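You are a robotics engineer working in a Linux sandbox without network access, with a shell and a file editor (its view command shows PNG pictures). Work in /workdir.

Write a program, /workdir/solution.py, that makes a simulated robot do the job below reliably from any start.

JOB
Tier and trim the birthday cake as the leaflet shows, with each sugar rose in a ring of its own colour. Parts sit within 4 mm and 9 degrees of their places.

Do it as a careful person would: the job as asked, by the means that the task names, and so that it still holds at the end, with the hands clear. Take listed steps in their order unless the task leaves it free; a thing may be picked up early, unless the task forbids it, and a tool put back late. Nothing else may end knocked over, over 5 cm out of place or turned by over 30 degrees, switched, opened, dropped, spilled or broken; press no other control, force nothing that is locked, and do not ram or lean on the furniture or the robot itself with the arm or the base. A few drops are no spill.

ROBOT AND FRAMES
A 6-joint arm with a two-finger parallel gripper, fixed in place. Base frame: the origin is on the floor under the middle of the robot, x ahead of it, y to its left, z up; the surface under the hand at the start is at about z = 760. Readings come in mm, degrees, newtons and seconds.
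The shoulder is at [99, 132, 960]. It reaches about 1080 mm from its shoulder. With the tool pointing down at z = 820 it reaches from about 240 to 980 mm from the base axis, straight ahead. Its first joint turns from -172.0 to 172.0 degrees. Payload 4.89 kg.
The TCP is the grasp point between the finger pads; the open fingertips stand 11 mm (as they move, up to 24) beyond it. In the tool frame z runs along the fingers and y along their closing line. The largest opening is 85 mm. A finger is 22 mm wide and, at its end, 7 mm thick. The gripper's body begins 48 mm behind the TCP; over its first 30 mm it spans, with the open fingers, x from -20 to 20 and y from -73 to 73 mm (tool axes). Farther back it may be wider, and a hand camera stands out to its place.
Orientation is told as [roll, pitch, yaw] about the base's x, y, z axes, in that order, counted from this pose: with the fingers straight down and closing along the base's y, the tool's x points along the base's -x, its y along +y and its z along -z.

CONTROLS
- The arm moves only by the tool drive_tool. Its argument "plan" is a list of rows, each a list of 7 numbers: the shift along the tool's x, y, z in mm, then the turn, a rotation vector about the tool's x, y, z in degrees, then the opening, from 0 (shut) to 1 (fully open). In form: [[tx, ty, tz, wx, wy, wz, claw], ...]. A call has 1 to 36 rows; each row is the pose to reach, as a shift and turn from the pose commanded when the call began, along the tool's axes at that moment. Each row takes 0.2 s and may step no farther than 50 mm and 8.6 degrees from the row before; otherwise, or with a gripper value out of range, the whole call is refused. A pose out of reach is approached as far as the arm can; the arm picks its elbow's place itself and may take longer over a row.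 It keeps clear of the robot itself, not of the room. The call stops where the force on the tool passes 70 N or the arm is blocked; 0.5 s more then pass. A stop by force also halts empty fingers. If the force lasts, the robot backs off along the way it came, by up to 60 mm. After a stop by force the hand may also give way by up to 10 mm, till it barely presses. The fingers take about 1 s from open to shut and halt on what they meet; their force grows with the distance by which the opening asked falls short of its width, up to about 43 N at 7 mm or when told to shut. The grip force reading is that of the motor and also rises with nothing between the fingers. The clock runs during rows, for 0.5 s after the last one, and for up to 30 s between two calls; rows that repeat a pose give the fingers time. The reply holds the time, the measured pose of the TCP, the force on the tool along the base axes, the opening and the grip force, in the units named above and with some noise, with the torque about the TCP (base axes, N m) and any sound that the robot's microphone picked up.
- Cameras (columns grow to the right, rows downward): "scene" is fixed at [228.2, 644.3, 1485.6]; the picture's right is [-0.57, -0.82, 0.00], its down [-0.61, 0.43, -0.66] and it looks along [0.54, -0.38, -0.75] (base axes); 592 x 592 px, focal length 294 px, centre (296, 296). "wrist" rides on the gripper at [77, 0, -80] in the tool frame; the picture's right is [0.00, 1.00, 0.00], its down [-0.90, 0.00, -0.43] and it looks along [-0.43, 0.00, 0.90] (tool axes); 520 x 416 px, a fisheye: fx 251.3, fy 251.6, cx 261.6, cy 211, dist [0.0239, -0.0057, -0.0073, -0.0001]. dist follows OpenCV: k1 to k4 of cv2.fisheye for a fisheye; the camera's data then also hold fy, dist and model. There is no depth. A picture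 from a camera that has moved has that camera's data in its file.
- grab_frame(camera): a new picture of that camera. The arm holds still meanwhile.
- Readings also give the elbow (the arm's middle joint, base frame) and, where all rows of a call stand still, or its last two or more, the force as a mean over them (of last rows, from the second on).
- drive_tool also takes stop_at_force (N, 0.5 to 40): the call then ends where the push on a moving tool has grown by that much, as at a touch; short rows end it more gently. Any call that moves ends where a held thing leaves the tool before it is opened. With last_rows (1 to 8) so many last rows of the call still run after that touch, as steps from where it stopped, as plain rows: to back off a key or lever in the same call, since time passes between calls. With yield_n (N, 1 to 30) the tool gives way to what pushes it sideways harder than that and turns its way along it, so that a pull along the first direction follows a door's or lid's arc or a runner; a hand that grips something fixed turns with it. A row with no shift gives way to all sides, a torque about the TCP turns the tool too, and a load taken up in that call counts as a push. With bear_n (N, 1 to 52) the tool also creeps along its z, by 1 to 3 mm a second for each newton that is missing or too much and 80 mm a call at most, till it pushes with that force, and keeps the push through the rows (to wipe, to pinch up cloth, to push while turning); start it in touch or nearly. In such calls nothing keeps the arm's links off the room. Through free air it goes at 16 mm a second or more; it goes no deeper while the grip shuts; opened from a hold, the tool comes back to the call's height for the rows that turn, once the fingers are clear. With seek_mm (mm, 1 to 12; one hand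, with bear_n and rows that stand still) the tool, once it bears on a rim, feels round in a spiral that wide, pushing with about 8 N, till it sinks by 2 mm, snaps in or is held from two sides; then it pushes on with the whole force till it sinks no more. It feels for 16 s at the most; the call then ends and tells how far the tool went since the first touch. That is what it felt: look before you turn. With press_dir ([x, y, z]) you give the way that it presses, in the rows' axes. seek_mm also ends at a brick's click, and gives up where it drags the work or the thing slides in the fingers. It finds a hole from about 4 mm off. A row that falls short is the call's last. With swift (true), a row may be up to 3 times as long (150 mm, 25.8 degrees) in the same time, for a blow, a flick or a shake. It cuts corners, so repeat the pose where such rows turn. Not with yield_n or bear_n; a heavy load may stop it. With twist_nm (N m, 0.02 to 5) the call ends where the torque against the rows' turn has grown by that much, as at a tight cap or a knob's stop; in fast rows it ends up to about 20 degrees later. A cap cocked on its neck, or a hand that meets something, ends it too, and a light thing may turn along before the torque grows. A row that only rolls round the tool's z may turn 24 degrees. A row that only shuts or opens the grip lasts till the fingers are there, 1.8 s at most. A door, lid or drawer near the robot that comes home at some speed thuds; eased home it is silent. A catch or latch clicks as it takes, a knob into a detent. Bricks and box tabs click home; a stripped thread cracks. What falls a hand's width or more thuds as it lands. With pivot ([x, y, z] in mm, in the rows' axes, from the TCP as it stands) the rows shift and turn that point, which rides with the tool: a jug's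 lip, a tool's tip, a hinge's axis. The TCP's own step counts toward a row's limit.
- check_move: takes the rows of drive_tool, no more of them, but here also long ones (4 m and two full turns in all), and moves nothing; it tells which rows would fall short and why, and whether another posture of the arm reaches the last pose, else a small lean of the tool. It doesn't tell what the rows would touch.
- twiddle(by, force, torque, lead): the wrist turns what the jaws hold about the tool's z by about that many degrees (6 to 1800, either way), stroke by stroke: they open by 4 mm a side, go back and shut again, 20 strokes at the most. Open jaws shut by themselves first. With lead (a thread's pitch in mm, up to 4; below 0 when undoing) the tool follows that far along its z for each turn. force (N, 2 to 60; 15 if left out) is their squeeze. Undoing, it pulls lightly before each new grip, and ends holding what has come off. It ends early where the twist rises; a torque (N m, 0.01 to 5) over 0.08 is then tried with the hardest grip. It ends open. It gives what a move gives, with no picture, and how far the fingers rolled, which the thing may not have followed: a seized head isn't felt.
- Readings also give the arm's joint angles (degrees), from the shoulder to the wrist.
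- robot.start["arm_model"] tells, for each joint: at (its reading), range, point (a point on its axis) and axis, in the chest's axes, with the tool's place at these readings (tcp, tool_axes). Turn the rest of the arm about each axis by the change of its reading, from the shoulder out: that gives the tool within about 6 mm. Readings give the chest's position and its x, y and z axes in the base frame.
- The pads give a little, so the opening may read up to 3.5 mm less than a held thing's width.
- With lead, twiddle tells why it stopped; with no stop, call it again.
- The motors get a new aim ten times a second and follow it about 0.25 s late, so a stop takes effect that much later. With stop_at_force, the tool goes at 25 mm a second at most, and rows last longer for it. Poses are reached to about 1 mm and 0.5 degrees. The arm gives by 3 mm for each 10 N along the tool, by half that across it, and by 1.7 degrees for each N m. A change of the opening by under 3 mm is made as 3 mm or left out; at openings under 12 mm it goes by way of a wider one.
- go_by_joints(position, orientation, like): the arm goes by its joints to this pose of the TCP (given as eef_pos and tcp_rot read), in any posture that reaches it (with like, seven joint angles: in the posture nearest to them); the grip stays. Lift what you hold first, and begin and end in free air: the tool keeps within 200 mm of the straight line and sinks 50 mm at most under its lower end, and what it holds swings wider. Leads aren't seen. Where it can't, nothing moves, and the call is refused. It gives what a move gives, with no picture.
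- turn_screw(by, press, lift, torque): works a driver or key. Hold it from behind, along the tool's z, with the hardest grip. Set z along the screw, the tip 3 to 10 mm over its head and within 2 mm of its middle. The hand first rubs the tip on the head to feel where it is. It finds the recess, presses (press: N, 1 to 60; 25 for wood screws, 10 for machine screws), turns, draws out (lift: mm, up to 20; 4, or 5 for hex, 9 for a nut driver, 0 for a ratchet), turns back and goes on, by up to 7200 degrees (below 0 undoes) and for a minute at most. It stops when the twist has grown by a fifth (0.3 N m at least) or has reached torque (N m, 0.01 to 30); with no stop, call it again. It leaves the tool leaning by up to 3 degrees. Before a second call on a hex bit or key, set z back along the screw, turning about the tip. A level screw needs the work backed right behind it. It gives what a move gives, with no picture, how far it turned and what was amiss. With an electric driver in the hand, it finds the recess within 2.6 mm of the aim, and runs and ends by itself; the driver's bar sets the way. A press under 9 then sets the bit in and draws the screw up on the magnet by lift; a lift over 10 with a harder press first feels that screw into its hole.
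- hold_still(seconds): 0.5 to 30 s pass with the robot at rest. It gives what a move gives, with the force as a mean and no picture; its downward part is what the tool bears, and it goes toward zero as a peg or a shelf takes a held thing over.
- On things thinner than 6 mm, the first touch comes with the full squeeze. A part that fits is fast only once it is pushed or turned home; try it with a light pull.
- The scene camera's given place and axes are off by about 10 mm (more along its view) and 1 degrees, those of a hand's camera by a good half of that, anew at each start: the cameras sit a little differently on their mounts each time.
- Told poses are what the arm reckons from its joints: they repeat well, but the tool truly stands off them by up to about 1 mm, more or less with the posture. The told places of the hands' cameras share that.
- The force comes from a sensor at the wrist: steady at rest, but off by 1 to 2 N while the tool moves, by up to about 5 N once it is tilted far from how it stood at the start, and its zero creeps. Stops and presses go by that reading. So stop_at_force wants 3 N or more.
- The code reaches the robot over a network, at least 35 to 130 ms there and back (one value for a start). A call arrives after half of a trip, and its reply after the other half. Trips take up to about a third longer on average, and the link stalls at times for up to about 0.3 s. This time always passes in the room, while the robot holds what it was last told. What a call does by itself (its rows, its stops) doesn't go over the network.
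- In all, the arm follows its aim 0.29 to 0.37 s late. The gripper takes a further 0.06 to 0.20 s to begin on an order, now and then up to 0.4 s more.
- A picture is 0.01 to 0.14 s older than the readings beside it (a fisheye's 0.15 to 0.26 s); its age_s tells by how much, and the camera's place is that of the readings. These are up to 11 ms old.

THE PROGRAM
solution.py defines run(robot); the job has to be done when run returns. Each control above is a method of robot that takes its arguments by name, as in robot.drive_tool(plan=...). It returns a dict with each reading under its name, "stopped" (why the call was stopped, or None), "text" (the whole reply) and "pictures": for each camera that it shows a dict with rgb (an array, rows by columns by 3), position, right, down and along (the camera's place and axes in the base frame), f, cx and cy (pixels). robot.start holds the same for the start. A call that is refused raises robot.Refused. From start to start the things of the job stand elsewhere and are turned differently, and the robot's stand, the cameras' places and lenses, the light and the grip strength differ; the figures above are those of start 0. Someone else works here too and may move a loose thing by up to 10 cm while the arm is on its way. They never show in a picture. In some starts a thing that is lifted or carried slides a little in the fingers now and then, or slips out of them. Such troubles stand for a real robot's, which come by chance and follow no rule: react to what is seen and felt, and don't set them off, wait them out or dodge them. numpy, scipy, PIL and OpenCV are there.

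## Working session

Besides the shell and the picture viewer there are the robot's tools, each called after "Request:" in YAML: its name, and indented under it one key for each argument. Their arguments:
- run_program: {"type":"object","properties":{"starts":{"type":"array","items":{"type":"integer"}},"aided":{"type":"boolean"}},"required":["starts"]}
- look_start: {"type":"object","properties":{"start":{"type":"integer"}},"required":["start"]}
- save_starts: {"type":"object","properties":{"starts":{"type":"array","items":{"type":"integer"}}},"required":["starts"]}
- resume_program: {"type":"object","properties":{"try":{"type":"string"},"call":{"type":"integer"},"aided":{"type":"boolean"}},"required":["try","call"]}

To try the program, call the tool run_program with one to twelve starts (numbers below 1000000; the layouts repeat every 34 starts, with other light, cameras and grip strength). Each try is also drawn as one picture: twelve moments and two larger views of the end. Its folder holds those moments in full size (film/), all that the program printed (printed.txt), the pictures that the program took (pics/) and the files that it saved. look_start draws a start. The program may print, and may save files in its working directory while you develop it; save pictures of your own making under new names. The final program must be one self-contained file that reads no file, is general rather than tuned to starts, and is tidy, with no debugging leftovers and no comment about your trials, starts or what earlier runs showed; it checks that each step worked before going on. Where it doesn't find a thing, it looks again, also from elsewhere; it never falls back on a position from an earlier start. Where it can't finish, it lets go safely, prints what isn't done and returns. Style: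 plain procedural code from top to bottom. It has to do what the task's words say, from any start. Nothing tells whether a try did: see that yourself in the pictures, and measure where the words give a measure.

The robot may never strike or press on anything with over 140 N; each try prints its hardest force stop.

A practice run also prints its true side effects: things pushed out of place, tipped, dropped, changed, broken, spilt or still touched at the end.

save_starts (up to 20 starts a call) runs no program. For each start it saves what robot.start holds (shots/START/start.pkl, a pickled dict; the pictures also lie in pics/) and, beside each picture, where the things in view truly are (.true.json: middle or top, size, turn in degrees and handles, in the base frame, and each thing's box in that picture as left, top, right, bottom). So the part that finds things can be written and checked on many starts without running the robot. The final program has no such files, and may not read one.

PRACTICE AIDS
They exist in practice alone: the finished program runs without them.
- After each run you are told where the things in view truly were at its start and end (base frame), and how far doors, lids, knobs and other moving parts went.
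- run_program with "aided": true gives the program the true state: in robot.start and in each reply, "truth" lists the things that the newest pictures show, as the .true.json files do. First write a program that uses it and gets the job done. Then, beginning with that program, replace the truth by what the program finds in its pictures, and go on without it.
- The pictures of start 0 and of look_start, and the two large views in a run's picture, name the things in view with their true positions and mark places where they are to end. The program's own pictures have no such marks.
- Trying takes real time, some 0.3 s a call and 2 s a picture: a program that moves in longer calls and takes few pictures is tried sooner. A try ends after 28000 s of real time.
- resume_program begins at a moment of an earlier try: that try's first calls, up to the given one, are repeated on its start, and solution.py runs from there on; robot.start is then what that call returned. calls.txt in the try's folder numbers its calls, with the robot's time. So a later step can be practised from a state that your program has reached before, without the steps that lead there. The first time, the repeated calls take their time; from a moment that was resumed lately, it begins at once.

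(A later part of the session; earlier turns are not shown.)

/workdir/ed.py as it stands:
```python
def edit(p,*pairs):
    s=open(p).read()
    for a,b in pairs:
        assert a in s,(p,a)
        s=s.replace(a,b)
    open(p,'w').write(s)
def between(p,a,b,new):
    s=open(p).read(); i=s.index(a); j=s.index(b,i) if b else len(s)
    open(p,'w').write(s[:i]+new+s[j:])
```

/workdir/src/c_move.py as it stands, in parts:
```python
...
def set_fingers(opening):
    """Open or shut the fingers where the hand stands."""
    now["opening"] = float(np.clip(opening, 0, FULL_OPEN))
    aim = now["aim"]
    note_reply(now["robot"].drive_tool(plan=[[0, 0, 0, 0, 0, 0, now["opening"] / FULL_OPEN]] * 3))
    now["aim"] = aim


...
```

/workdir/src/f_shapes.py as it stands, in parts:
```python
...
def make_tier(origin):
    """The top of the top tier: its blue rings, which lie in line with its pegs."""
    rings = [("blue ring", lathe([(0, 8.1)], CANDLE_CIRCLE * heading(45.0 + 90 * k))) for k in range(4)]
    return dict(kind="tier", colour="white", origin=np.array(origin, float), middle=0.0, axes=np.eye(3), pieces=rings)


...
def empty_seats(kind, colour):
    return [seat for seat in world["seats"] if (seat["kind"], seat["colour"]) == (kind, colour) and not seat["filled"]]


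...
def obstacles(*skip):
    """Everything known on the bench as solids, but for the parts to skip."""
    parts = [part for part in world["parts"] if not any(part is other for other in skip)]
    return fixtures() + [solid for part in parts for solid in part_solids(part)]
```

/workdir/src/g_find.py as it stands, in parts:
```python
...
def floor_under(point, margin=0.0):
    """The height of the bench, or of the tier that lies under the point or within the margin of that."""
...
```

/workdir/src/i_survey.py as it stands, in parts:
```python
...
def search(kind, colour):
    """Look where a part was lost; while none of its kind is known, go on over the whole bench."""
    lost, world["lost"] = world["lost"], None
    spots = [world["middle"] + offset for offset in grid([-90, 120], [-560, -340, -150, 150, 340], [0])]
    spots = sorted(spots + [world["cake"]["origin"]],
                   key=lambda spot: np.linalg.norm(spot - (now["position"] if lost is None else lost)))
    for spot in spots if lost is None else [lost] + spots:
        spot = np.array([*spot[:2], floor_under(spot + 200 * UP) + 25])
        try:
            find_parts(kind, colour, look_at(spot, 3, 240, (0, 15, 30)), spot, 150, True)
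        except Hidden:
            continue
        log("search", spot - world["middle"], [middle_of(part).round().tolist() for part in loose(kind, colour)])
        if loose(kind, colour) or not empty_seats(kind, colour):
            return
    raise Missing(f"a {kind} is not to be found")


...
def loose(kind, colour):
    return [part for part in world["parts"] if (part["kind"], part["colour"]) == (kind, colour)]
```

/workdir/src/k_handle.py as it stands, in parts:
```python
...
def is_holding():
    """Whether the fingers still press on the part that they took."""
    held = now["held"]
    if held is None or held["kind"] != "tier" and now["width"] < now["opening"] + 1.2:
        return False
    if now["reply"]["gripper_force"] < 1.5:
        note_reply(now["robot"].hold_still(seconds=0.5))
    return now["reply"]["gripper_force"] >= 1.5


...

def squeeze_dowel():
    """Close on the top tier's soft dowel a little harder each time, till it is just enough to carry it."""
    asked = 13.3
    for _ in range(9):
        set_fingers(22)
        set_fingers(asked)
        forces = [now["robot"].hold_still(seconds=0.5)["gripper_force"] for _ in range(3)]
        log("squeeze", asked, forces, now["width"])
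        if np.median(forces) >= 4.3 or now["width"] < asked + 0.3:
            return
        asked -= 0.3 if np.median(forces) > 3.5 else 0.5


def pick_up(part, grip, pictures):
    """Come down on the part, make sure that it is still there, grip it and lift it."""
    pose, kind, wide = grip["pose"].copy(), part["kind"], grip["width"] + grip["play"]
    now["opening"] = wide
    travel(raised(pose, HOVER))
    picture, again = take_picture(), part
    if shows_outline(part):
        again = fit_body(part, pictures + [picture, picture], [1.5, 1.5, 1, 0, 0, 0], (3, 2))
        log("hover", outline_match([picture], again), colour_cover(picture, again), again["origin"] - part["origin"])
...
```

```bash
cd /workdir && ls runs | tail -30; cat base.py; cat sm.py; cat a8.py
```

```text
023_start115
023_start117
023_start120
024_start115
024_start120
025_start0
025_start10
025_start16
025_start4
026_start137
026_start139
026_start140
026_start142
026_start144
026_start148
026_start150
026_start153
026_start155
026_start156
026_start157
026_start158
027_start153
028_start153
029_start153
030_start153
031_start153
032_start150
033_start153
034_start153
035_start150
import glob,pickle,os,sys,time
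for _f in sorted(glob.glob('src/*.py')):
    exec(compile(open(_f).read(),_f,'exec'))
now.update(shoulder=np.array([60,0,960.]),mount=np.zeros(6),opening=85.,white=np.array([210.,203,192]))
np.set_printoptions(precision=1,suppress=True,linewidth=170)
STARTS=[1,2,5,6,9,11,13,15]
def load(s,n):
    f=f'runs/012_start{s}/{n}.pkl'
    return pickle.load(open(f,'rb')) if os.path.exists(f) else None
def tile(ims,cols,out):
    h=max(i.shape[0] for i in ims); w=max(i.shape[1] for i in ims)
    ims=[np.pad(i,((0,h-i.shape[0]+1),(0,w-i.shape[1]+1),(0,0))) for i in ims]
    while len(ims)%cols: ims.append(ims[0]*0)
    cv2.imwrite(out,np.vstack([np.hstack(ims[k:k+cols]) for k in range(0,len(ims),cols)])[:,:,::-1])
def crop(p,c,half=32,sc=3):
    u,v=project(p,np.array(c,float)); M=np.array([[sc,0,sc*(half-u)],[0,sc,sc*(half-v)]])
    return cv2.warpAffine(p['rgb'],M,(2*half*sc,2*half*sc),flags=cv2.INTER_CUBIC),M
def setup(s):
    m,w,c=pickle.load(open('cals.pkl','rb'))[s]
    now.update(mount=m,white=w); world.clear(); world.update(cake=c,table=c['origin'][2]-CAKE_HEIGHT); return c['origin']
def truths(pics):
    T={}
    for p in pics:
        for t in p['truth']: T[tuple(t['centre'])]=t
    return list(T.values())
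CH={'rose':-0.6,'bell':25.3,'candle':21.0,'pillar':3.5}
def compare(parts,T,quiet=False):
    used=set()
    for q in parts:
        c=placed(q,CH[q['kind']]*UP); d=[np.linalg.norm(c-t['centre']) for t in T]; k=int(np.argmin(d)); t=T[k]; used.add(k)
        tilt=angle_between(q['axes'][:,2],UP)
        if q['kind']=='candle' and d[k]>8: continue
        bad=q['kind'] not in t['name'] or d[k]>3 or abs(tilt-t['tilt'])>5
        if bad or not quiet: print('  ','BAD' if bad else '   ',q['kind'],q['colour'],t['name'].split()[1],c-t['centre'],'z',t['centre'][2],'tilt %.0f/%d m%.2f pin%.2f bm%.2f'%(tilt,t['tilt'],q['match'],q.get('pin',0),q.get('bm',0)))
    return used
def overlay(p,body,half=40,sc=4,extra=None):
    c=placed(body,body.get('middle',0)*UP); im,M=crop(p,c,half,sc); e=find_edges(p,body,3)
    for r,uv in zip(e,project(p,placed(body,e[:,:3]))):
        cv2.circle(im,tuple(int(round(x)) for x in M@[*uv,1]),1,(0,255,0) if r[7]>.35 and abs(r[8])<1.6 else (255,0,0),-1)
    if 'kind' in body:
        uv=project(p,placed(body,-SHAPES[body['kind']]['tip']*UP)); cv2.circle(im,tuple(int(round(x)) for x in M@[*uv,1]),2,(0,0,255),-1)
    return im
def use(run,s,k):
    p=pickle.load(open(f'runs/{run:03d}_start{s}/p{k:03d}.pkl','rb'))
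    now.update(mount=p['mount'],white=p['white'],pose=p['pose'],held=p['held'])
    if p['cake'] is not None:
        world.update(cake=p['cake'],table=p['cake']['origin'][2]-CAKE_HEIGHT)
    return p
def log(*a): pass
def state(run,s,call=None):
    fs=sorted(glob.glob(f'runs/{run:03d}_start{s}/w*.pkl'))
    f=fs[-1] if call is None else f'runs/{run:03d}_start{s}/w{call:03d}.pkl'
    w,n=pickle.load(open(f,'rb')); world.clear(); world.update(tier=None,lost=None,mishaps=[]); world.update(w); now.update(n)
def culprit(pose,opening,load=None):
    S=obstacles(); c=[clearance(pose,opening,[x],load)[0] for x in S]; k=int(np.argmin(c)); return round(c[k],1),k,S[k][0],S[k][1].round().tolist()
import sys,re,glob
# sm.py run : short digest of the logs
for d in sorted(glob.glob(f'runs/{int(sys.argv[1]):03d}_start*'),key=lambda d:int(d.split('start')[1])):
    if len(sys.argv)>2 and d.split('start')[1] not in sys.argv[2:]: continue
    print('--',d); ref=None
    for l in open(d+'/log.txt'):
        l=l.rstrip(); w=l.split()
        if w[1]=='HAND' and 'off' in l:
            v=eval(re.search(r'\[.*?\]',l)[0]); a,b=map(float,re.search(r'tilt (\S+) (\S+)',l).groups())
            if w[2]=='gripped': ref=v
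            if max(map(abs,v))>3 or abs(a-b)>5 or ref and max(abs(x-y) for x,y in zip(v,ref))>2.5: print(l[:110],ref)
        elif w[1] in('SETBACK','STOP','base') or w[1]=='insert' and 'False' in l or w[1]=='tier' and w[2]!='down': print(l[:200])
        elif w[1]=='squeeze': last=l
        elif w[1]=='tier': print(last[4:],'|',l[4:])
from base import *
import re
exec(open('a7.py').read().split('for s in')[0].split('import re')[1])
def show(run,s,t0,t1,n=5):
    res=[]; ims=[]
    for f in sorted(glob.glob(f'runs/{run:03d}_start{s}/p*.pkl')):
        p=pickle.load(open(f,'rb'))
        if not t0<=p['t']<=t1: continue
        p=use(run,s,int(f[-7:-4])); T=[t for t in p['truth'] if 'top cake' in t['name']]
        if not T or T[0]['tilt']>8: continue
        c=np.array(T[0]['centre'],float)+[0,0,17]
        if np.linalg.norm(c-p['position'])>260 or p['held'] is not None: continue
        tier=find_pattern([p],make_tier(c),10,range(-45,45,3)); r=rings(p,tier)
        if any(x is None for x in r): continue
        d=[np.linalg.norm(r[k]-r[(k+1)%4]) for k in range(4)]
        res.append('%d:%.1f/%.1f'%(p['t'],(d[0]+d[2])/2,(d[1]+d[3])/2))
    print(s,*res[:n])
show(26,137,800,1000,8); show(26,144,800,1000,8); show(26,150,870,1100,14); show(26,153,840,1100,8); show(26,157,840,930,8)
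```

```bash
cd /workdir && for d in runs/026_* runs/025_*; do echo "$d $(grep ' grip ' $d/log.txt | grep -v '==' | awk '{print $3"/"$4}' | head -4 | tr '\n' ' ')"; grep squeeze $d/log.txt | cut -c1-70; done; grep -n "second\|" runs/026_start153/calls.txt | sed -n 60,100p | cut -c1-120
```

```text
runs/026_start137 5.1/19.6 26.5/16.8 27.3/19.3 26.5/17.1 
842 squeeze 13.3 [3.5, 3.0, 3.1] 14.8
849 squeeze 12.8 [3.3, 3.2, 3.2] 14.8
855 squeeze 12.3 [5.2, 4.3, 4.8] 14.4
runs/026_start139 26.5/23.1 27.1/23.4 26.5/23.0 26.5/22.9 
853 squeeze 13.3 [3.4, 3.4, 3.3] 14.7
859 squeeze 12.8 [4.7, 4.9, 4.5] 14.5
runs/026_start140 27.0/20.6 26.2/20.5 26.2/19.5 26.2/19.9 
883 squeeze 13.3 [3.2, 2.8, 3.1] 14.8
890 squeeze 12.8 [4.0, 3.6, 3.8] 14.8
896 squeeze 12.5 [4.9, 4.3, 4.5] 14.4
runs/026_start142 5.3/35.7 26.4/23.2 26.7/22.6 27.3/26.9 
816 squeeze 13.3 [3.2, 3.8, 3.0] 14.3
822 squeeze 12.8 [5.2, 5.0, 5.1] 14.3
runs/026_start144 27.2/42.1 26.9/41.4 26.9/42.2 27.2/42.2 
885 squeeze 13.3 [5.3, 5.1, 5.3] 14.3
runs/026_start148 28.0/30.4 26.5/29.8 26.5/29.9 27.2/30.1 
840 squeeze 13.3 [4.8, 4.6, 4.9] 14.0
runs/026_start150 5.3/35.4 26.4/37.0 27.3/36.9 26.4/37.7 
892 squeeze 13.3 [13.0, 1.5, 18.9] 12.3
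931 squeeze 13.3 [2.1, 1.6, 1.9] 14.3
938 squeeze 12.8 [34.5, 3.3, 2.6] 14.1
945 squeeze 12.3 [5.2, 5.4, 5.3] 13.2
994 squeeze 13.3 [5.2, 5.7, 6.0] 14.1
1040 squeeze 13.3 [4.8, 4.6, 5.7] 14.3
1084 squeeze 13.3 [6.2, 6.1, 5.9] 14.1
runs/026_start153 5.6/37.0 26.4/38.3 27.2/39.0 26.4/39.2 
868 squeeze 13.3 [31.6, 14.5, 0.8] 14.4
runs/026_start155 26.5/24.6 26.5/24.1 27.2/24.2 27.2/23.8 
852 squeeze 13.3 [4.6, 3.3, 3.8] 14.4
860 squeeze 13.0 [2.7, 3.5, 3.5] 14.0
866 squeeze 12.5 [4.0, 4.4, 4.7] 14.0
runs/026_start156 26.4/25.4 26.4/24.7 26.4/25.0 26.9/30.6 
885 squeeze 13.3 [4.0, 4.3, 4.3] 14.5
runs/026_start157 5.3/36.9 26.4/37.1 26.4/37.4 26.4/37.8 
868 squeeze 13.3 [4.0, 3.4, 2.6] 22.9
874 squeeze 12.8 [4.9, 4.7, 5.2] 13.6
923 squeeze 13.3 [4.1, 4.9, 4.6] 13.9
runs/026_start158 28.1/19.5 26.5/15.9 26.5/16.9 26.5/16.4 
1123 squeeze 13.3 [2.9, 2.4, 2.6] 15.1
1130 squeeze 12.8 [3.6, 4.1, 3.0] 14.8
1136 squeeze 12.5 [4.3, 4.2, 4.8] 14.8
runs/025_start0 27.2/41.9 26.4/36.4 26.8/32.8 27.2/41.9 
1133 squeeze 13.3 [5.6, 5.3, 5.4] 14.0
runs/025_start10 5.6/18.7 26.4/20.3 27.2/20.5 26.4/19.9 
runs/025_start16 26.7/28.7 26.4/28.5 26.4/29.1 26.7/28.6 
1275 squeeze 13.3 [4.9, 4.5, 4.9] 14.1
runs/025_start4 26.5/38.8 26.5/39.2 26.8/38.8 27.2/38.5 
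60:60 124.7 s grab_frame
61:61 127.8 s drive_tool
62:62 128.0 s grab_frame
63:63 134.9 s drive_tool
64:64 135.0 s grab_frame
65:65 135.2 s grab_frame
66:66 137.6 s drive_tool
67:67 139.0 s drive_tool
68:68 140.4 s drive_tool
69:69 142.6 s drive_tool
70:70 144.8 s drive_tool
71:71 146.3 s drive_tool
72:72 148.5 s drive_tool
73:73 150.7 s drive_tool
74:74 152.3 s drive_tool
75:75 153.9 s drive_tool
76:76 156.1 s drive_tool
77:77 157.6 s drive_tool
78:78 159.8 s drive_tool
79:79 159.9 s grab_frame
80:80 161.8 s drive_tool
81:81 164.2 s drive_tool
82:82 165.9 s drive_tool
83:83 166.1 s grab_frame
84:84 169.7 s drive_tool
85:85 169.9 s grab_frame
86:86 173.7 s drive_tool
87:87 173.8 s grab_frame
88:88 178.3 s drive_tool
89:89 178.4 s grab_frame
90:90 179.4 s drive_tool
91:91 182.4 s drive_tool
92:92 185.0 s drive_tool
93:93 186.8 s drive_tool
94:94 186.9 s grab_frame
95:95 189.9 s drive_tool
96:96 190.0 s grab_frame
97:97 194.4 s drive_tool
98:98 194.5 s grab_frame
99:99 194.7 s grab_frame
100:100 197.5 s drive_tool
```

```bash
cd /workdir && for r in 027_start153 028_start153 029_start153 030_start153; do echo == $r; head -c 1500 runs/$r/printed.txt; done
```

```text
== 027_start153
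s 863.4 27.5 0.2 [584.9, 591.5, 856.8] [-0.2  0.2  0.8] None
g22.0 865.0 22.4 0.2 [584.9, 591.5, 856.8] [0.2 0.  0.6] None
g13.3 867.9 14.4 3.4 [584.9, 591.5, 856.9] [-0.4  0.4  0.1] stopped in row 3: the held thing left the tool; the commanded pose is now the measured one
t: 867.9
eef_pos: [584.9, 591.5, 856.9]
tcp_rot: [-0.1, -0.1, -21.8]
ft_force: [-0.4, 0.4, 0.1]
mean force: [-0.09, 0.39, 0.47]
ft_torque: [-0.04, -0.06, -0.01]
grip_width: 14.4
gripper_force: 3.4
joint angles: [38.7, 47.9, 0.0, 63.9, 111.8, 90.1, 60.5]
elbow: [302.1, 202.9, 1244.9]
joints allow a turn about the tool's z of: [110.0, -230.0]
chest position: [-0.1, -0.1, 960.0]
chest axes: [[1.0, 0.0, 0.0], [0.0, 1.0, 0.0], [0.0, 0.0, 1.0]]
stopped in row 3: the held thing left the tool; the commanded pose is now the measured one
h 869.0 12.8 31.4 [584.9, 591.5, 856.9] [0.4 0.8 0.2] None
h 870.1 14.1 14.4 [584.9, 591.4, 856.9] [-0.5  0.2  0.6] None
h 871.2 21.6 1.0 [584.9, 591.4, 856.9] [-0.1  0.6  0.3] None
h 872.4 13.1 23.5 [584.9, 591.4, 856.9] [-0.1  0.8  0.5] None
h 873.5 14.4 4.1 [584.9, 591.4, 856.9] [-0.4  0.3  0.4] None
h 874.6 14.1 2.8 [584.9, 591.4, 857.0] [0.1 0.1 0.4] None
h 875.8 14.1 2.0 [584.9, 591.4, 857.0] [-0.2  0.2  0.5] None
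h 876.9 14.1 2.4 [584.9, 591.4, 857.0] [-0.2  0.5  0.3] None
h 878.0 14.1 1.8 [584.9, 591.4, 857.0] [-0.3  0.3  0.2] None
h 879.2 14.1 2.6 [584.9, 591.4, 857.0] [0.  0.3 0.6] None
h 880.3 14.1 2.6 [584.9, 591.4, 857.0] [0.1 0.2 0.5] None
h 881.4 14.1 2.5 [584.9, 591.4== 028_start153
12.9 22 1.4s 14.1/10.3 12.0/39.4 13.6/14.5 17.6/1.2
12.9 22 2.4s 15.2/1.3! 13.6/3.6 13.1/2.4 13.1/2.8
12.9 18 1.2s 13.6/8.5 22.7/0.1 12.8/17.0 13.6/10.4
12.9 18 1.2s 13.6/8.0 22.7/0.2 13.6/1.8 13.6/1.8
12.9 30 1.3s 13.6/4.8 13.1/2.2 13.1/1.9 13.1/2.9
12.7 22 1.2s 13.6/5.7 13.1/3.6 13.1/2.5 13.1/3.0
12.7 22 3.0s 14.4/2.0! 13.1/3.0 13.1/3.2 13.1/2.3
12.7 18 1.2s 13.6/8.0 22.4/0.0 12.0/35.5 13.6/5.4
12.7 18 1.2s 13.6/4.9 13.1/3.5 13.1/2.7 13.1/2.0
12.7 30 2.8s 20.8/0.9! 12.5/22.7 13.6/4.4 13.1/2.9
12.5 22 1.4s 13.6/5.1 12.8/3.6 12.8/2.7 12.8/3.0
12.5 22 2.6s 14.1/0.9! 19.2/0.0 12.8/5.4 13.6/2.2
12.5 18 1.2s 13.6/4.5 13.1/2.9 12.8/1.9 12.8/2.1
12.5 18 2.0s 22.4/0.7 13.1/3.8 12.8/2.9 12.8/2.6
12.5 30 2.4s 13.6/4.6! 12.8/2.8 12.8/2.6 12.8/2.5
12.3 22 2.4s 21.1/0.1! 13.1/3.4 12.8/2.3 12.8/2.2
12.3 22 1.4s 13.1/8.6 22.1/0.0 12.5/15.3 13.1/10.4
12.3 18 2.1s 19.5/1.1! 12.0/30.1 13.1/3.3 12.8/2.3
12.3 18 1.2s 13.1/5.4 12.8/3.7 12.8/2.7 12.8/2.1
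12.3 30 2.5s 13.6/2.7! 13.1/1.3 13.1/1.5 13.1/1.7
== 029_start153
Traceback (most recent call last):
  File "solution.py", line 7, in run
    for k in range(45): out.append(f(robot.grab_frame(camera='wrist')))
                                   ~^^^^^^^^^^^^^^^^^^^^^^^^^^^^^^^^^^
  File "solution.py", line 4, in f
    def f(r): return '%.1f:%.1f/%.1f%s'%(r['t']-t0,r['grip_width'],r['gripper_force'],'!' if r.get('stopped') else '')
                                         ~^^^^^
KeyError: 't'
== 030_start153
2.4:12.0/0.1
11.8:14.1/2.4
```

```bash
cd /workdir && grep -n " grip " runs/026_start137/log.txt | head -4 | cut -c1-150; sed -n 62,76p runs/026_start137/calls.txt; grep -n " grip " runs/026_start153/log.txt | head -4 | cut -c1-150; for r in 031_start153 032_start150 033_start153 034_start153 035_start150; do echo == $r; head -c 1300 runs/$r/printed.txt; done
```

```text
22:74 == rose pink [48.3, -384.8, 23.6] [-0.57, 0.18, -0.8] 0.91 0.72 grip [-17.2, 35.0] 6.3 -108.05 2.42 False
25:88 grip 5.1 19.6 [0.3, 0.5, 0.1]
37:112 == rose pink [-39.4, -558.7, 12.7] [-0.96, -0.28, 0.0] 0.84 0.61 grip [-163.9, -65.0] 27.2 24.8 5.75 True
40:127 grip 26.5 16.8 [-0.1, -0.1, -0.2]
62 125.3 s drive_tool
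63 126.9 s drive_tool
64 127.0 s grab_frame
65 129.9 s drive_tool
66 129.9 s grab_frame
67 135.3 s drive_tool
68 135.4 s grab_frame
69 135.4 s grab_frame
70 137.6 s drive_tool
71 138.9 s drive_tool
72 140.1 s drive_tool
73 142.2 s drive_tool
74 143.7 s drive_tool
75 145.8 s drive_tool
76 148.0 s drive_tool
20:70 == rose pink [-172.3, -262.4, 19.3] [0.0, 0.01, -1.0] 0.67 0.71 grip [45.0, 30.0] 6.3 -150.28 12.0 False
23:82 grip 5.6 37.0 [-0.1, 0.1, -0.9]
35:109 == rose pink [-40.1, -558.8, 12.0] [-0.71, -0.7, 0.01] 0.75 0.77 grip [-135.5, -70.0] 27.2 19.48 5.25 True
38:125 grip 26.4 38.3 [0.5, -0.7, -0.5]
== 031_start153
15 1.2s 15.7/1.1 15.7/0.7 15.7/1.0 15.7/0.6 15.7/0.6
14.6 1.7s 15.2/2.4 15.2/1.3 15.2/1.6 14.7/1.0 14.7/1.8
14.2 1.2s 15.2/4.5 14.7/2.5 14.7/1.9 14.7/2.0 14.4/1.5
14.2 2.4s 15.2/2.7! 24.3/0.5 14.4/1.7 15.2/4.0 14.7/2.1
13.9 1.2s 15.2/5.9 14.4/3.2 14.4/2.9 14.4/2.2 14.4/2.7
13.9 1.2s 14.7/8.0 14.1/4.2 14.1/4.5 14.1/3.7 14.1/4.1
13.6 1.4s 14.4/6.3 14.1/4.3 14.1/4.4 14.1/3.3 14.1/4.2
13.6 1.4s 14.4/6.9 14.1/4.1 14.1/3.8 14.1/4.2 14.1/4.3
14.2 1.2s 15.2/5.0 14.4/2.9 14.4/2.4 14.4/2.7 14.4/2.4
== 032_start150
15 1.1s 15.6/2.0 15.6/0.9 15.6/0.6 15.6/1.0 15.6/1.0
14.6 1.1s 15.2/3.5 15.2/2.3 15.2/2.6 15.2/2.0 15.2/1.0
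14.2 1.1s 15.2/4.2 14.7/3.2 14.7/2.6 14.7/2.7 14.7/2.7
14.2 1.1s 14.7/7.8 24.0/0.1 14.3/1.4 15.2/2.0 15.2/1.1
13.9 1.3s 14.3/6.9 22.4/0.6 14.1/16.7 14.7/3.6 14.3/2.5
13.9 1.1s 14.7/5.0 14.3/3.3 14.3/2.8 14.3/3.0 14.3/2.6
13.6 1.1s 14.7/5.1 14.3/3.6 14.3/3.0 14.3/3.0 14.3/2.6
13.6 1.1s 14.7/5.7 14.3/4.2 14.1/3.5 14.1/3.5 14.1/3.5
14.2 1.1s 14.7/3.4 14.7/2.2 14.7/1.8 14.7/1.6 14.7/1.7
== 033_start153
A 1.4s 14.7/5.4 14.4/4.0 14.4/3.0 14.4/2.8
B 1.6s 14.4/6.2 14.1/4.8 14.1/3.9 14.1/4.3
D 3.4s 14.7/7.3 14.1/4.2 14.1/4.5 14.1/4.2
A 1.4s 14.7/8.4 12.8/0.1 14.1/10.2 CYCLE
B 1.6s 14.4/5.3 14.1/4.2 14.1/3.6 14.1/4.2
D 3.4s 14.4/7.6 14.1/5.2 13.6/4.5 13.6/4.0
A 1.1s 15.2/5.5 14.7/3.6 14.4/2.6 14.4/3.0
B 1.7s 14.4/7.0 14.1/4.6 14.1/4.7 14.1/4.6
D 4.1s 20.8/0.1 CYCLE
A 1.6s 14.4/7.1 14.1/4.3 14.1/3.8 14.1/3.7
B 1.7s 14.4/6.5 14.1/4.8 13.6/3.7 13.6/4.1
D 3.4s 14.7/7.8 14.1/4.4 14.1/4.0 14.1/3.9
A 2.0s 13.6/0.1 14.1/1.8 14.7/3.6 13.1/33.4
B 1.6s 14.4/7.0 14.1/5.1 14.1/4.6 13.6/4.8
D 3.4s 14.7/4.9 14.4/3.9 14.4/2.6 14.4/2.9
A 1.3s 14.7/5.9 14.4/2.9 14.4/3.1 14.1/3.0
B 0.9s 14.7/8.4 14.1/4.7 14.1/4.0 14.1/4.1
D 3.4s 14.7/7.6 14.1/4.9 14.1/4.6 14.1/4.1
A 1.4s 14.4/8.2 17.9/0.0 CYCLE
B 1.6s 14.4/6.8 14.1/5.0 14.1/4.3 14.1/3.2
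D 3.4s 14.4/8.0 22.4/1.3 CYCLE
== 034_start153
13.8 4.7>14.1/2.8 6.7>14.1/4.0 6.6>14.1/4.4 3.7>14.4/2.4 6.3>14.4/2.8 CYCLE(14.7/8.5 12.5/34.6) 7.1>14.1/3.9 6.7>14.1/4.2 3.5>14.4/2.4 4.0>14.4/2.9 CYCLE(14.4/6.9 15.2/1.1)
13.5 6.0>14.1/3.3 6.9>13.6/4.2 6.7>14.1/4.1 6.5>14.1/4.2 6.3>13.6/4.3 7.5>14.1/4.3 7.0>13.6/3.7 6.5>14.1/3.5 6.6>14.1/3.8 6.8>13.6/4.9 6.1>14.1/3.9
13.2 7.3>13.1/4.7 CYCLE(13.6/2.9 15.7/0.8) 2.7>13.6/2.0 CYCLE(13.6/6.7 20.3/1.0) 7.0>13.6/4.3 6.9>13.6/3.8 CYCLE(14.4/10.9 12.8/32.6) 16.8>14.1/1.8 4.5>13.6/1.8 12.8>13.6/2.1 3.5>13.1/2.2
== 035_start150
13.8 CYCLE(14.3/6.4 15.2/3.2 12.8/37.5) 6.5>14.1/5.0 6.8>14.1/4.4 CYCLE(14.3/6.9 23.5/0.0) 5.9>14.1/4.6 CYCLE(14.1/2.5 14.3/1.9 14.3/1.9 14.3/1.4) 4.5>14.3/2.2 CYCLE(14.3/6.3 17.2/0.8) 14.4>14.3/2.6 6.2>14.1/4.8 CYCLE(14.3/7.1 22.4/0.6)
13.5 5.9>14.1/4.3 CYCLE(14.1/3.5 21.6/1.4) 8.6>13.6/4.7 6.9>13.6/4.4 CYCLE(14.1/13.7 21.6/1.4) 5.5>14.1/5.0 CYCLE(14.1/13.5 21.1/1.0) 4.1>14.1/2.5 7.3>13.6/4.2 CYCLE(14.1/13.6 23.1/0.1) 5.8>13.6/4.6
13.2 6.8>13.6/5.0 CYCLE(13.6/5.2 22.9/0.0) 3.2>13.6/2.0 CYCLE(13.6/0.9 14.3/3.0 12.8/37.1) CYCLE(13.6/6.9 23.1/0.0) CYCLE(13.6/7.1 22.4/0.5) 6.5>13.6/4.8 16.3>14.1/2.1 4.1>13.6/2.3 25.0>13.6/2.7 CYCLE(14.1/0.6! 14.1/1.0)
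```

Request:
resume_program:
  try: "026_start153"
  call: 68

```text
start 153: the program ran to its end; ended at 228 s after 73 calls; force stops 0; side effects: none; picture: runs/036_start153/film.png
truly, at the start (base frame, mm): bottom cake tier middle [670.0, 266.0, 803.0], turned -91.0 degrees; sugar rose middle [573.0, 59.0, 789.0], turned -91.0 degrees; sugar rose middle [571.0, -49.0, 789.0], turned -91.0 degrees; sugar rose middle [498.0, 5.0, 780.0], turned -138.0 degrees; sugar rose middle [865.0, -127.0, 780.0], turned 122.0 degrees; sugar rose middle [856.0, -23.0, 780.0], turned 109.0 degrees; sugar rose middle [678.0, -95.0, 784.0], turned 97.0 degrees; sugar rose middle [628.0, 58.0, 789.0], turned -91.0 degrees; sugar rose middle [626.0, -50.0, 789.0], turned -91.0 degrees; cake pillar middle [770.0, 640.0, 819.0], turned -91.0 degrees; cake pillar middle [769.0, 584.0, 819.0], turned -91.0 degrees; cake pillar middle [768.0, 528.0, 819.0], turned -91.0 degrees; cake pillar middle [768.0, 472.0, 819.0], turned -91.0 degrees; top cake tier middle [584.0, 592.0, 812.0], turned 158.0 degrees; cake bell middle [695.0, -23.0, 789.0], turned -91.0 degrees; cake candle middle [763.0, 57.0, 807.0], turned -91.0 degrees
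truly, at the end (base frame, mm): bottom cake tier middle [670.0, 266.0, 803.0], turned -91.0 degrees; sugar rose middle [573.0, 59.0, 789.0], turned -91.0 degrees; sugar rose middle [571.0, -49.0, 789.0], turned -91.0 degrees; sugar rose middle [734.0, 330.0, 846.0], turned 72.0 degrees; sugar rose middle [865.0, -127.0, 780.0], turned 122.0 degrees; sugar rose middle [856.0, -23.0, 780.0], turned 109.0 degrees; sugar rose middle [678.0, -95.0, 784.0], turned 97.0 degrees; sugar rose middle [628.0, 58.0, 789.0], turned -91.0 degrees; sugar rose middle [626.0, -50.0, 789.0], turned -91.0 degrees; cake pillar middle [770.0, 640.0, 819.0], turned -91.0 degrees; cake pillar middle [769.0, 584.0, 819.0], turned -91.0 degrees; cake pillar middle [768.0, 528.0, 819.0], turned -91.0 degrees; cake pillar middle [768.0, 472.0, 819.0], turned -91.0 degrees; top cake tier middle [584.0, 592.0, 812.0], turned 158.0 degrees; cake bell middle [695.0, -23.0, 789.0], turned -91.0 degrees; cake candle middle [763.0, 57.0, 807.0], turned -91.0 degrees
28.5 1.2s 28.0/0.0 28.0/0.0 28.0/0.1 28.0/0.0 28.0/0.0
28 1.2s 28.0/0.1 28.0/0.1 28.0/0.0 28.0/0.1 28.0/0.1
27.5 1.2s 27.2/0.1 27.2/0.0 27.2/0.1 27.2/0.1 27.2/0.2
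27.2 1.4s 27.2/0.0 27.2/0.1 27.2/0.1 27.2/0.2 27.2/0.2
27 1.1s 27.2/0.1 27.2/0.0 27.2/0.0 27.2/0.1 27.2/0.0
26.7 1.2s 27.2/0.0 27.2/0.1 27.2/0.1 27.2/0.1 27.2/0.0
26.4 1.2s 25.9/0.0 25.9/0.0 25.9/0.1 25.9/0.2 25.9/0.1
26 1.2s 25.9/0.1 25.9/0.1 25.9/0.1 25.9/0.0 25.9/0.0
25.5 1.4s 25.3/0.0 25.3/0.0 25.3/0.0 25.3/0.0 25.3/0.0
25 1.3s 25.3/0.0 25.3/0.1 25.3/0.0 25.3/0.2 25.3/0.0
24 1.4s 24.0/0.1 24.0/0.1 24.0/0.0 24.0/0.1 24.0/0.0
22 1.1s 22.1/0.0 22.1/0.1 22.1/0.0 22.1/0.0 22.1/0.0
```

```bash
cd /workdir && sed -n 54,61p runs/026_start153/calls.txt; sed -n 58,65p runs/026_start137/calls.txt
```

```text
54 116.1 s drive_tool
55 116.2 s grab_frame
56 117.3 s drive_tool
57 120.0 s drive_tool
58 122.6 s drive_tool
59 124.6 s drive_tool
60 124.7 s grab_frame
61 127.8 s drive_tool
58 118.9 s drive_tool
59 119.0 s grab_frame
60 119.9 s drive_tool
61 122.8 s drive_tool
62 125.3 s drive_tool
63 126.9 s drive_tool
64 127.0 s grab_frame
65 129.9 s drive_tool
```

Request:
resume_program:
  try: "026_start153"
  call: 58

```text
start 153: the program ran to its end; ended at 211 s after 73 calls; force stops 0; side effects: none; picture: runs/037_start153/film.png
truly, at the start (base frame, mm): bottom cake tier middle [670.0, 266.0, 803.0], turned -91.0 degrees; sugar rose middle [573.0, 59.0, 789.0], turned -91.0 degrees; sugar rose middle [571.0, -49.0, 789.0], turned -91.0 degrees; sugar rose middle [498.0, 5.0, 780.0], turned -138.0 degrees; sugar rose middle [865.0, -127.0, 780.0], turned 122.0 degrees; sugar rose middle [856.0, -23.0, 780.0], turned 109.0 degrees; sugar rose middle [678.0, -95.0, 784.0], turned 97.0 degrees; sugar rose middle [628.0, 58.0, 789.0], turned -91.0 degrees; sugar rose middle [626.0, -50.0, 789.0], turned -91.0 degrees; cake pillar middle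 [770.0, 640.0, 819.0], turned -91.0 degrees; cake pillar middle [769.0, 584.0, 819.0], turned -91.0 degrees; cake pillar middle [768.0, 528.0, 819.0], turned -91.0 degrees; cake pillar middle [768.0, 472.0, 819.0], turned -91.0 degrees; top cake tier middle [584.0, 592.0, 812.0], turned 158.0 degrees; cake bell middle [695.0, -23.0, 789.0], turned -91.0 degrees; cake candle middle [763.0, 57.0, 807.0], turned -91.0 degrees
truly, at the end (base frame, mm): bottom cake tier middle [670.0, 266.0, 803.0], turned -91.0 degrees; sugar rose middle [573.0, 59.0, 789.0], turned -91.0 degrees; sugar rose middle [571.0, -49.0, 789.0], turned -91.0 degrees; sugar rose middle [630.0, -291.0, 773.0], turned 128.0 degrees; sugar rose middle [865.0, -127.0, 780.0], turned 122.0 degrees; sugar rose middle [856.0, -23.0, 780.0], turned 109.0 degrees; sugar rose middle [678.0, -95.0, 784.0], turned 97.0 degrees; sugar rose middle [628.0, 58.0, 789.0], turned -91.0 degrees; sugar rose middle [626.0, -50.0, 789.0], turned -91.0 degrees; cake pillar middle [770.0, 640.0, 819.0], turned -91.0 degrees; cake pillar middle [769.0, 584.0, 819.0], turned -91.0 degrees; cake pillar middle [768.0, 528.0, 819.0], turned -91.0 degrees; cake pillar middle [768.0, 472.0, 819.0], turned -91.0 degrees; top cake tier middle [584.0, 592.0, 812.0], turned 158.0 degrees; cake bell middle [695.0, -23.0, 789.0], turned -91.0 degrees; cake candle middle [763.0, 57.0, 807.0], turned -91.0 degrees
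28.5 1.2s 28.5/0.0 28.5/0.1 28.5/0.1 28.5/0.1 28.5/0.0
28 1.2s 28.5/0.0 28.5/0.1 28.5/0.1 28.5/0.0 28.5/0.0
27.5 1.4s 27.2/0.0 27.2/0.1 27.2/0.1 27.2/0.1 27.2/0.1
27.2 1.1s 27.2/0.0 27.2/0.1 27.2/0.1 27.2/0.1 27.2/0.0
27 1.4s 27.2/0.2 27.2/0.1 27.2/0.1 27.2/0.0 27.2/0.0
26.7 1.2s 26.4/0.7 26.4/0.7 26.4/0.1 26.4/0.3 26.4/0.2
26.4 1.2s 26.4/0.5 26.4/0.2 26.4/0.4 26.4/0.2 26.4/0.2
26 1.2s 26.4/0.1 26.4/0.2 26.4/0.1 26.4/0.0 26.4/0.1
25.5 1.2s 26.4/2.1 26.4/3.3 26.4/2.7 26.4/1.9 26.4/2.3
25 1.9s 26.4/4.8 26.4/4.6 26.4/4.0 26.4/5.2 26.4/4.8
24 1.2s 26.4/10.9 26.4/10.6 26.4/10.6 26.4/10.8 26.4/10.4
22 1.3s 26.4/23.0 26.4/22.6 26.4/23.3 26.4/22.5 26.4/23.2
```

```bash
cd /workdir && cat > solution.py <<'EOF'
import numpy as np
def run(robot):
    def rows(ws): return robot.drive_tool(plan=[[0,0,0,0,0,0,w/85] for w in ws])
    def f(r): return '%.1f/%.1f%s'%(r['grip_width'],r['gripper_force'],'!' if r['stopped'] else '')
    n=0
    for k in range(14):
        a=12.4
        t=rows([22]*3)['t']
        r=rows([a]); R=[r]; t=r['t']-t
        for k in range(3): R.append(robot.hold_still(seconds=0.5))
        print(a,'%.1fs'%t,*map(f,R))
        n+=any(r['stopped'] or r['grip_width']>15.5 for r in R) or any(r['gripper_force']>12 for r in R[1:])
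        if n>=3: break
    rows([24,24])
EOF
```

```text
(no output)
```

Request:
resume_program:
  try: "026_start153"
  call: 474

```text
start 153: the program ran to its end; ended at 955 s after 71 calls; force stops 0; side effects: none; picture: runs/038_start153/film.png
truly, at the start (base frame, mm): bottom cake tier middle [670.0, 266.0, 803.0], turned -91.0 degrees; sugar rose middle [573.0, 59.0, 789.0], turned -91.0 degrees; sugar rose middle [571.0, -49.0, 789.0], turned -91.0 degrees; sugar rose middle [498.0, 5.0, 780.0], turned -138.0 degrees; sugar rose middle [865.0, -127.0, 780.0], turned 122.0 degrees; sugar rose middle [856.0, -23.0, 780.0], turned 109.0 degrees; sugar rose middle [678.0, -95.0, 784.0], turned 97.0 degrees; sugar rose middle [628.0, 58.0, 789.0], turned -91.0 degrees; sugar rose middle [626.0, -50.0, 789.0], turned -91.0 degrees; cake pillar middle [770.0, 640.0, 819.0], turned -91.0 degrees; cake pillar middle [769.0, 584.0, 819.0], turned -91.0 degrees; cake pillar middle [768.0, 528.0, 819.0], turned -91.0 degrees; cake pillar middle [768.0, 472.0, 819.0], turned -91.0 degrees; top cake tier middle [584.0, 592.0, 812.0], turned 158.0 degrees; cake bell middle [695.0, -23.0, 789.0], turned -91.0 degrees; cake candle middle [763.0, 57.0, 807.0], turned -91.0 degrees
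truly, at the end (base frame, mm): bottom cake tier middle [670.0, 266.0, 803.0], turned -91.0 degrees; sugar rose middle [733.0, 202.0, 846.0], turned -91.0 degrees; sugar rose middle [608.0, 332.0, 846.0], turned -90.0 degrees; sugar rose middle [606.0, 205.0, 846.0], turned 119.0 degrees; sugar rose middle [670.0, 178.0, 846.0], turned 111.0 degrees; sugar rose middle [759.0, 267.0, 846.0], turned 96.0 degrees; sugar rose middle [581.0, 268.0, 846.0], turned -91.0 degrees; cake pillar middle [638.0, 235.0, 850.0], turned -91.0 degrees; cake pillar middle [638.0, 301.0, 850.0], turned -90.0 degrees; cake pillar middle [704.0, 300.0, 850.0], turned -90.0 degrees; cake pillar middle [703.0, 235.0, 850.0], turned -91.0 degrees; top cake tier middle [584.0, 592.0, 812.0], turned 158.0 degrees; cake bell middle [695.0, -23.0, 789.0], turned -91.0 degrees; cake candle middle [763.0, 57.0, 807.0], turned -91.0 degrees; cake candle middle [762.0, 3.0, 807.0], turned -91.0 degrees; cake candle middle [761.0, -51.0, 807.0], turned -91.0 degrees
12.4 1.4s 14.1/12.2 13.6/6.1 13.6/6.6 13.6/6.2
12.4 1.2s 14.1/15.1 13.1/7.8 13.6/4.7 13.6/5.4
12.4 1.3s 13.6/11.6 13.1/7.1 13.1/7.0 13.1/6.6
12.4 2.0s 13.1/7.5 13.1/3.3 13.6/4.8 13.6/5.3
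12.4 1.1s 14.1/13.6 13.6/5.5 13.6/5.5 13.6/6.6
12.4 2.0s 13.1/7.9 13.6/5.0 13.6/4.7 13.6/5.3
12.4 1.2s 14.1/12.9 13.6/5.7 13.6/6.4 13.6/5.6
12.4 1.2s 14.1/15.1 13.1/7.7 13.6/5.1 13.6/5.4
12.4 1.4s 13.6/12.7 13.6/5.0 13.6/6.4 13.6/6.1
12.4 2.1s 13.1/8.2 13.1/6.9 13.1/7.3 13.1/7.2
12.4 1.2s 14.4/12.3 13.1/7.4 13.1/7.5 13.1/6.9
12.4 1.5s 14.1/10.4 13.1/8.2 13.1/7.2 13.1/7.6
12.4 1.2s 14.1/13.9 13.1/7.6 13.6/4.9 13.6/5.0
12.4 1.2s 14.1/12.9 13.6/6.4 13.6/6.6 13.6/6.1
```

Request:
resume_program:
  try: "026_start150"
  call: 496

```text
start 150: the program ran to its end; ended at 980 s after 71 calls; force stops 0; side effects: none; picture: runs/039_start150/film.png
truly, at the start (base frame, mm): bottom cake tier middle [600.0, 337.0, 803.0], turned -91.0 degrees; sugar rose middle [502.0, 130.0, 789.0], turned -91.0 degrees; sugar rose middle [501.0, 22.0, 789.0], turned -91.0 degrees; sugar rose middle [785.0, -7.0, 780.0], turned -179.0 degrees; sugar rose middle [614.0, -1.0, 784.0], turned 127.0 degrees; sugar rose middle [469.0, 77.0, 784.0], turned 31.0 degrees; sugar rose middle [461.0, -12.0, 777.0], turned -89.0 degrees; sugar rose middle [557.0, 129.0, 789.0], turned -91.0 degrees; sugar rose middle [586.0, -46.0, 784.0], turned -161.0 degrees; cake pillar middle [701.0, 708.0, 819.0], turned -93.0 degrees; cake pillar middle [699.0, 652.0, 819.0], turned -93.0 degrees; cake pillar middle [696.0, 597.0, 819.0], turned -93.0 degrees; cake pillar middle [693.0, 541.0, 819.0], turned -93.0 degrees; top cake tier middle [536.0, 677.0, 812.0], turned -37.0 degrees; cake bell middle [649.0, 41.0, 789.0], turned 43.0 degrees; cake candle middle [692.0, 127.0, 807.0], turned -91.0 degrees
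truly, at the end (base frame, mm): bottom cake tier middle [600.0, 337.0, 803.0], turned -91.0 degrees; sugar rose middle [536.0, 403.0, 846.0], turned -90.0 degrees; sugar rose middle [535.0, 275.0, 846.0], turned -90.0 degrees; sugar rose middle [510.0, 339.0, 846.0], turned -159.0 degrees; cake pillar middle [567.0, 371.0, 850.0], turned -102.0 degrees; cake pillar middle [566.0, 307.0, 850.0], turned -94.0 degrees; cake pillar middle [632.0, 371.0, 850.0], turned -93.0 degrees; top cake tier middle [536.0, 676.0, 812.0], turned -37.0 degrees; cake candle middle [690.0, -35.0, 807.0], turned -91.0 degrees; pillar tray middle [602.0, 629.0, 779.0], turned -93.0 degrees
12.4 1.1s 14.3/13.6 13.6/6.4 13.6/6.9 13.6/7.3
12.4 2.0s 13.6/8.9 13.6/7.6 13.6/7.6 13.6/8.2
12.4 1.7s 13.6/8.3 13.6/7.4 13.6/7.4 13.6/7.8
12.4 1.1s 14.1/12.6 13.6/7.1 13.6/7.8 13.6/7.2
12.4 1.5s 13.6/10.9 13.6/7.4 13.6/7.3 13.6/6.8
12.4 1.8s 13.6/8.7 13.6/7.3 13.6/7.5 13.6/8.0
12.4 1.2s 14.1/12.8 13.6/6.7 13.6/6.9 13.6/7.3
12.4 2.0s 13.6/8.5 13.6/7.8 13.6/7.1 13.6/7.6
12.4 1.1s 14.1/12.8 13.6/6.9 13.6/7.5 13.6/7.1
12.4 1.5s 13.6/10.4 13.6/7.4 13.6/7.6 13.6/7.1
12.4 1.8s 13.6/8.8 13.6/7.0 13.6/7.6 13.6/7.3
12.4 1.8s 13.6/7.4 13.6/7.4 13.6/7.7 13.6/7.9
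12.4 1.7s 13.6/7.1 13.6/7.4 13.6/7.4 13.6/7.0
12.4 1.8s 13.6/8.5 13.6/7.9 13.6/6.7 13.6/7.8
```

Request:
resume_program:
  try: "026_start157"
  call: 494

```text
start 157: the program ran to its end; ended at 952 s after 71 calls; force stops 0; side effects: none; picture: runs/040_start157/film.png
truly, at the start (base frame, mm): bottom cake tier middle [706.0, 160.0, 803.0], turned -91.0 degrees; sugar rose middle [608.0, -47.0, 789.0], turned -91.0 degrees; sugar rose middle [607.0, -155.0, 789.0], turned -91.0 degrees; sugar rose middle [739.0, -224.0, 784.0], turned -84.0 degrees; sugar rose middle [875.0, -146.0, 780.0], turned -43.0 degrees; sugar rose middle [547.0, -126.0, 780.0], turned -94.0 degrees; sugar rose middle [606.0, -209.0, 789.0], turned -91.0 degrees; sugar rose middle [663.0, -48.0, 789.0], turned -91.0 degrees; sugar rose middle [556.0, -191.0, 780.0], turned -117.0 degrees; cake pillar middle [805.0, 533.0, 819.0], turned -91.0 degrees; cake pillar middle [805.0, 477.0, 819.0], turned -91.0 degrees; cake pillar middle [804.0, 421.0, 819.0], turned -91.0 degrees; cake pillar middle [803.0, 365.0, 819.0], turned -91.0 degrees; top cake tier middle [606.0, 446.0, 812.0], turned -38.0 degrees; cake bell middle [727.0, -143.0, 789.0], turned -37.0 degrees; cake candle middle [798.0, -50.0, 807.0], turned -91.0 degrees
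truly, at the end (base frame, mm): bottom cake tier middle [706.0, 160.0, 803.0], turned -91.0 degrees; sugar rose middle [640.0, 99.0, 846.0], turned -90.0 degrees; sugar rose middle [769.0, 223.0, 846.0], turned -75.0 degrees; sugar rose middle [795.0, 160.0, 846.0], turned -90.0 degrees; sugar rose middle [616.0, 163.0, 846.0], turned -121.0 degrees; top cake tier middle [606.0, 446.0, 812.0], turned -38.0 degrees; pillar tray middle [709.0, 450.0, 779.0], turned -91.0 degrees
12.4 1.3s 13.9/12.2 13.6/5.5 13.6/6.3 13.6/6.0
12.4 1.1s 13.9/13.5 13.3/7.5 13.3/7.1 13.3/7.2
12.4 2.1s 13.3/7.8 13.3/7.4 13.3/6.9 13.3/7.3
12.4 1.0s 14.3/12.0 13.3/7.9 13.3/7.2 13.3/6.9
12.4 1.3s 13.9/10.8 13.3/7.2 13.3/7.2 13.3/7.0
12.4 1.3s 14.3/12.0 13.6/7.9 13.3/7.2 13.3/7.1
12.4 2.1s 13.3/7.4 13.3/7.1 13.3/7.4 13.3/7.6
12.4 1.3s 13.9/11.0 13.3/7.2 13.3/7.0 13.3/7.2
12.4 1.3s 14.3/11.7 13.3/7.4 13.3/7.1 13.3/7.1
12.4 1.1s 14.3/12.3 13.6/7.4 13.3/6.8 13.3/7.2
12.4 1.1s 14.3/12.0 13.3/7.4 13.3/7.1 13.3/7.3
12.4 1.1s 14.3/14.7 13.3/7.6 13.3/7.3 13.3/7.3
12.4 1.3s 13.9/10.4 13.3/7.2 13.3/7.2 13.3/7.4
12.4 2.0s 13.3/8.1 13.6/3.9 13.6/5.1 13.6/5.4
```

```bash
cd /workdir && cat > /tmp/e.py <<'EOF'
from ed import *
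between('src/k_handle.py','def squeeze_dowel','def pick_up','''def squeeze_dowel():
    """Close on the top tier's soft dowel with just enough force to carry it, and see that the grip is steady."""
    for asked in np.arange(12.3, 9.0, -0.6):
        set_fingers(22)
        set_fingers(asked)
        steady = all(3.9 < now["robot"].hold_still(seconds=0.5)["gripper_force"] < 11 for _ in range(3))
        log("squeeze", asked, steady, now["width"], now["reply"]["gripper_force"])
        if steady or now["width"] < asked + 0.3:
            return


''')
edit('src/k_handle.py',('''    if held is None or held["kind"] != "tier" and now["width"] < now["opening"] + 1.2:''','''    if held is None or now["width"] < now["opening"] + (0.3 if held["kind"] == "tier" else 1.2):'''))
edit('src/f_shapes.py',('''    """Everything known on the bench as solids, but for the parts to skip."""
    parts = [part for part in world["parts"] if not any(part is other for other in skip)]
''','''    """Everything known on the bench as solids, but for the parts to skip.

    A top tier that has been lost from sight may be resting on the pillars.
    """
    parts = [part for part in world["parts"] if not any(part is other for other in skip)]
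    if not (empty_seats("pillar", "pale") or world["tier"] or loose("tier", "white") or now["held"]):
        parts.append(make_tier(world["cake"]["origin"] + (PILLAR_HEIGHT + TIER_HEIGHT) * UP))
'''))
edit('src/i_survey.py',('''floor_under(spot + 200 * UP) + 25])''','''floor_under(spot + 200 * UP) + (90 if kind == "tier" else 25)])'''))
EOF
cat ed.py; python /tmp/e.py; grep -n "def squeeze_dowel" -A12 src/k_handle.py; grep -n -B25 -A12 "does not go into" runs/026_start158/log.txt | cut -c1-130 | grep -v pic
```

```text
def edit(p,*pairs):
    s=open(p).read()
    for a,b in pairs:
        assert a in s,(p,a)
        s=s.replace(a,b)
    open(p,'w').write(s)
def between(p,a,b,new):
    s=open(p).read(); i=s.index(a); j=s.index(b,i) if b else len(s)
    open(p,'w').write(s[:i]+new+s[j:])
28:def squeeze_dowel():
29-    """Close on the top tier's soft dowel with just enough force to carry it, and see that the grip is steady."""
30-    for asked in np.arange(12.3, 9.0, -0.6):
31-        set_fingers(22)
32-        set_fingers(asked)
33-        steady = all(3.9 < now["robot"].hold_still(seconds=0.5)["gripper_force"] < 11 for _ in range(3))
34-        log("squeeze", asked, steady, now["width"], now["reply"]["gripper_force"])
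35-        if steady or now["width"] < asked + 0.3:
36-            return
37-
38-
39-def pick_up(part, grip, pictures):
40-    """Come down on the part, make sure that it is still there, grip it and lift it."""
207-447 insert [0.0, 0.0] True 13.85 [-0.2, 0.4, 1.7]
208-448 insert [0.0, 0.0] False 13.65 [-0.3, 0.5, 2.1]
210-450 HAND slide rose tool off [3.4, -0.1, -7.1] tilt 0.36 34 w 26.5 13.6
211-450 slide 1.35 0.22
212-457 insert [4.2, 4.2] True 27.25 [0.3, -0.5, 0.3]
213-459 insert [4.2, 4.2] True 23.95 [-0.7, -0.3, -0.3]
214-460 insert [4.2, 4.2] True 20.95 [-0.6, 0.1, -0.1]
215-462 insert [4.2, 4.2] True 19.25 [0.2, 0.3, -0.1]
216-464 insert [4.2, 4.2] True 16.35 [0.4, 0.4, -0.0]
217-466 insert [4.2, 4.2] True 14.15 [0.1, 0.2, -0.3]
218-468 insert [4.2, 4.2] True 11.85 [0.2, -0.1, 1.7]
219-469 insert [4.2, 4.2] True 10.65 [0.3, 0.0, 2.0]
221-472 HAND slide rose tool off [3.8, 0.4, -8.3] tilt 0.36 38 w 26.5 14.0
222-472 slide 0.19 0.26
223-479 insert [-4.2, -4.2] True 25.95 [0.6, -0.8, -0.2]
224-480 insert [-4.2, -4.2] True 23.95 [-0.1, -1.0, -0.1]
225-482 insert [-4.2, -4.2] True 21.85 [-0.6, -0.3, 0.3]
226-484 insert [-4.2, -4.2] True 19.05 [-0.3, 0.1, 0.2]
227-486 insert [-4.2, -4.2] True 16.45 [-0.4, 0.1, 0.2]
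228-488 insert [-4.2, -4.2] True 14.25 [-0.4, 0.2, 0.4]
229-490 insert [-4.2, -4.2] True 11.35 [-0.0, -0.2, 0.2]
230-491 insert [-4.2, -4.2] True 9.55 [-0.1, 0.6, 2.2]
231-492 insert [-4.2, -4.2] False 8.55 [0.4, -0.5, -0.0]
232:495 SETBACK the rose does not go into its seat
234-495 HAND setback rose tool off [3.1, 0.0, -9.0] tilt 0.15 44 w 26.5 13.7
235-498 lay [686.8, -315.6, 786.3, 30.0, -72.6] 0.0
237-503 HAND laying rose tool off [3.9, -0.4, -9.3] tilt 89.87 134 w 26.5 13.4
238-512 state 281 rose pink
242-522 == rose pink [-19.7, -548.0, 19.1] [-0.0, -0.0, -1.0] 0.86 0.48 grip [120.0, 30.0] 6.3 -150.03 12.0 False
244-525 hover 0.75 [np.float32(0.9548947)] [-0.0, -0.1, 0.0]
```

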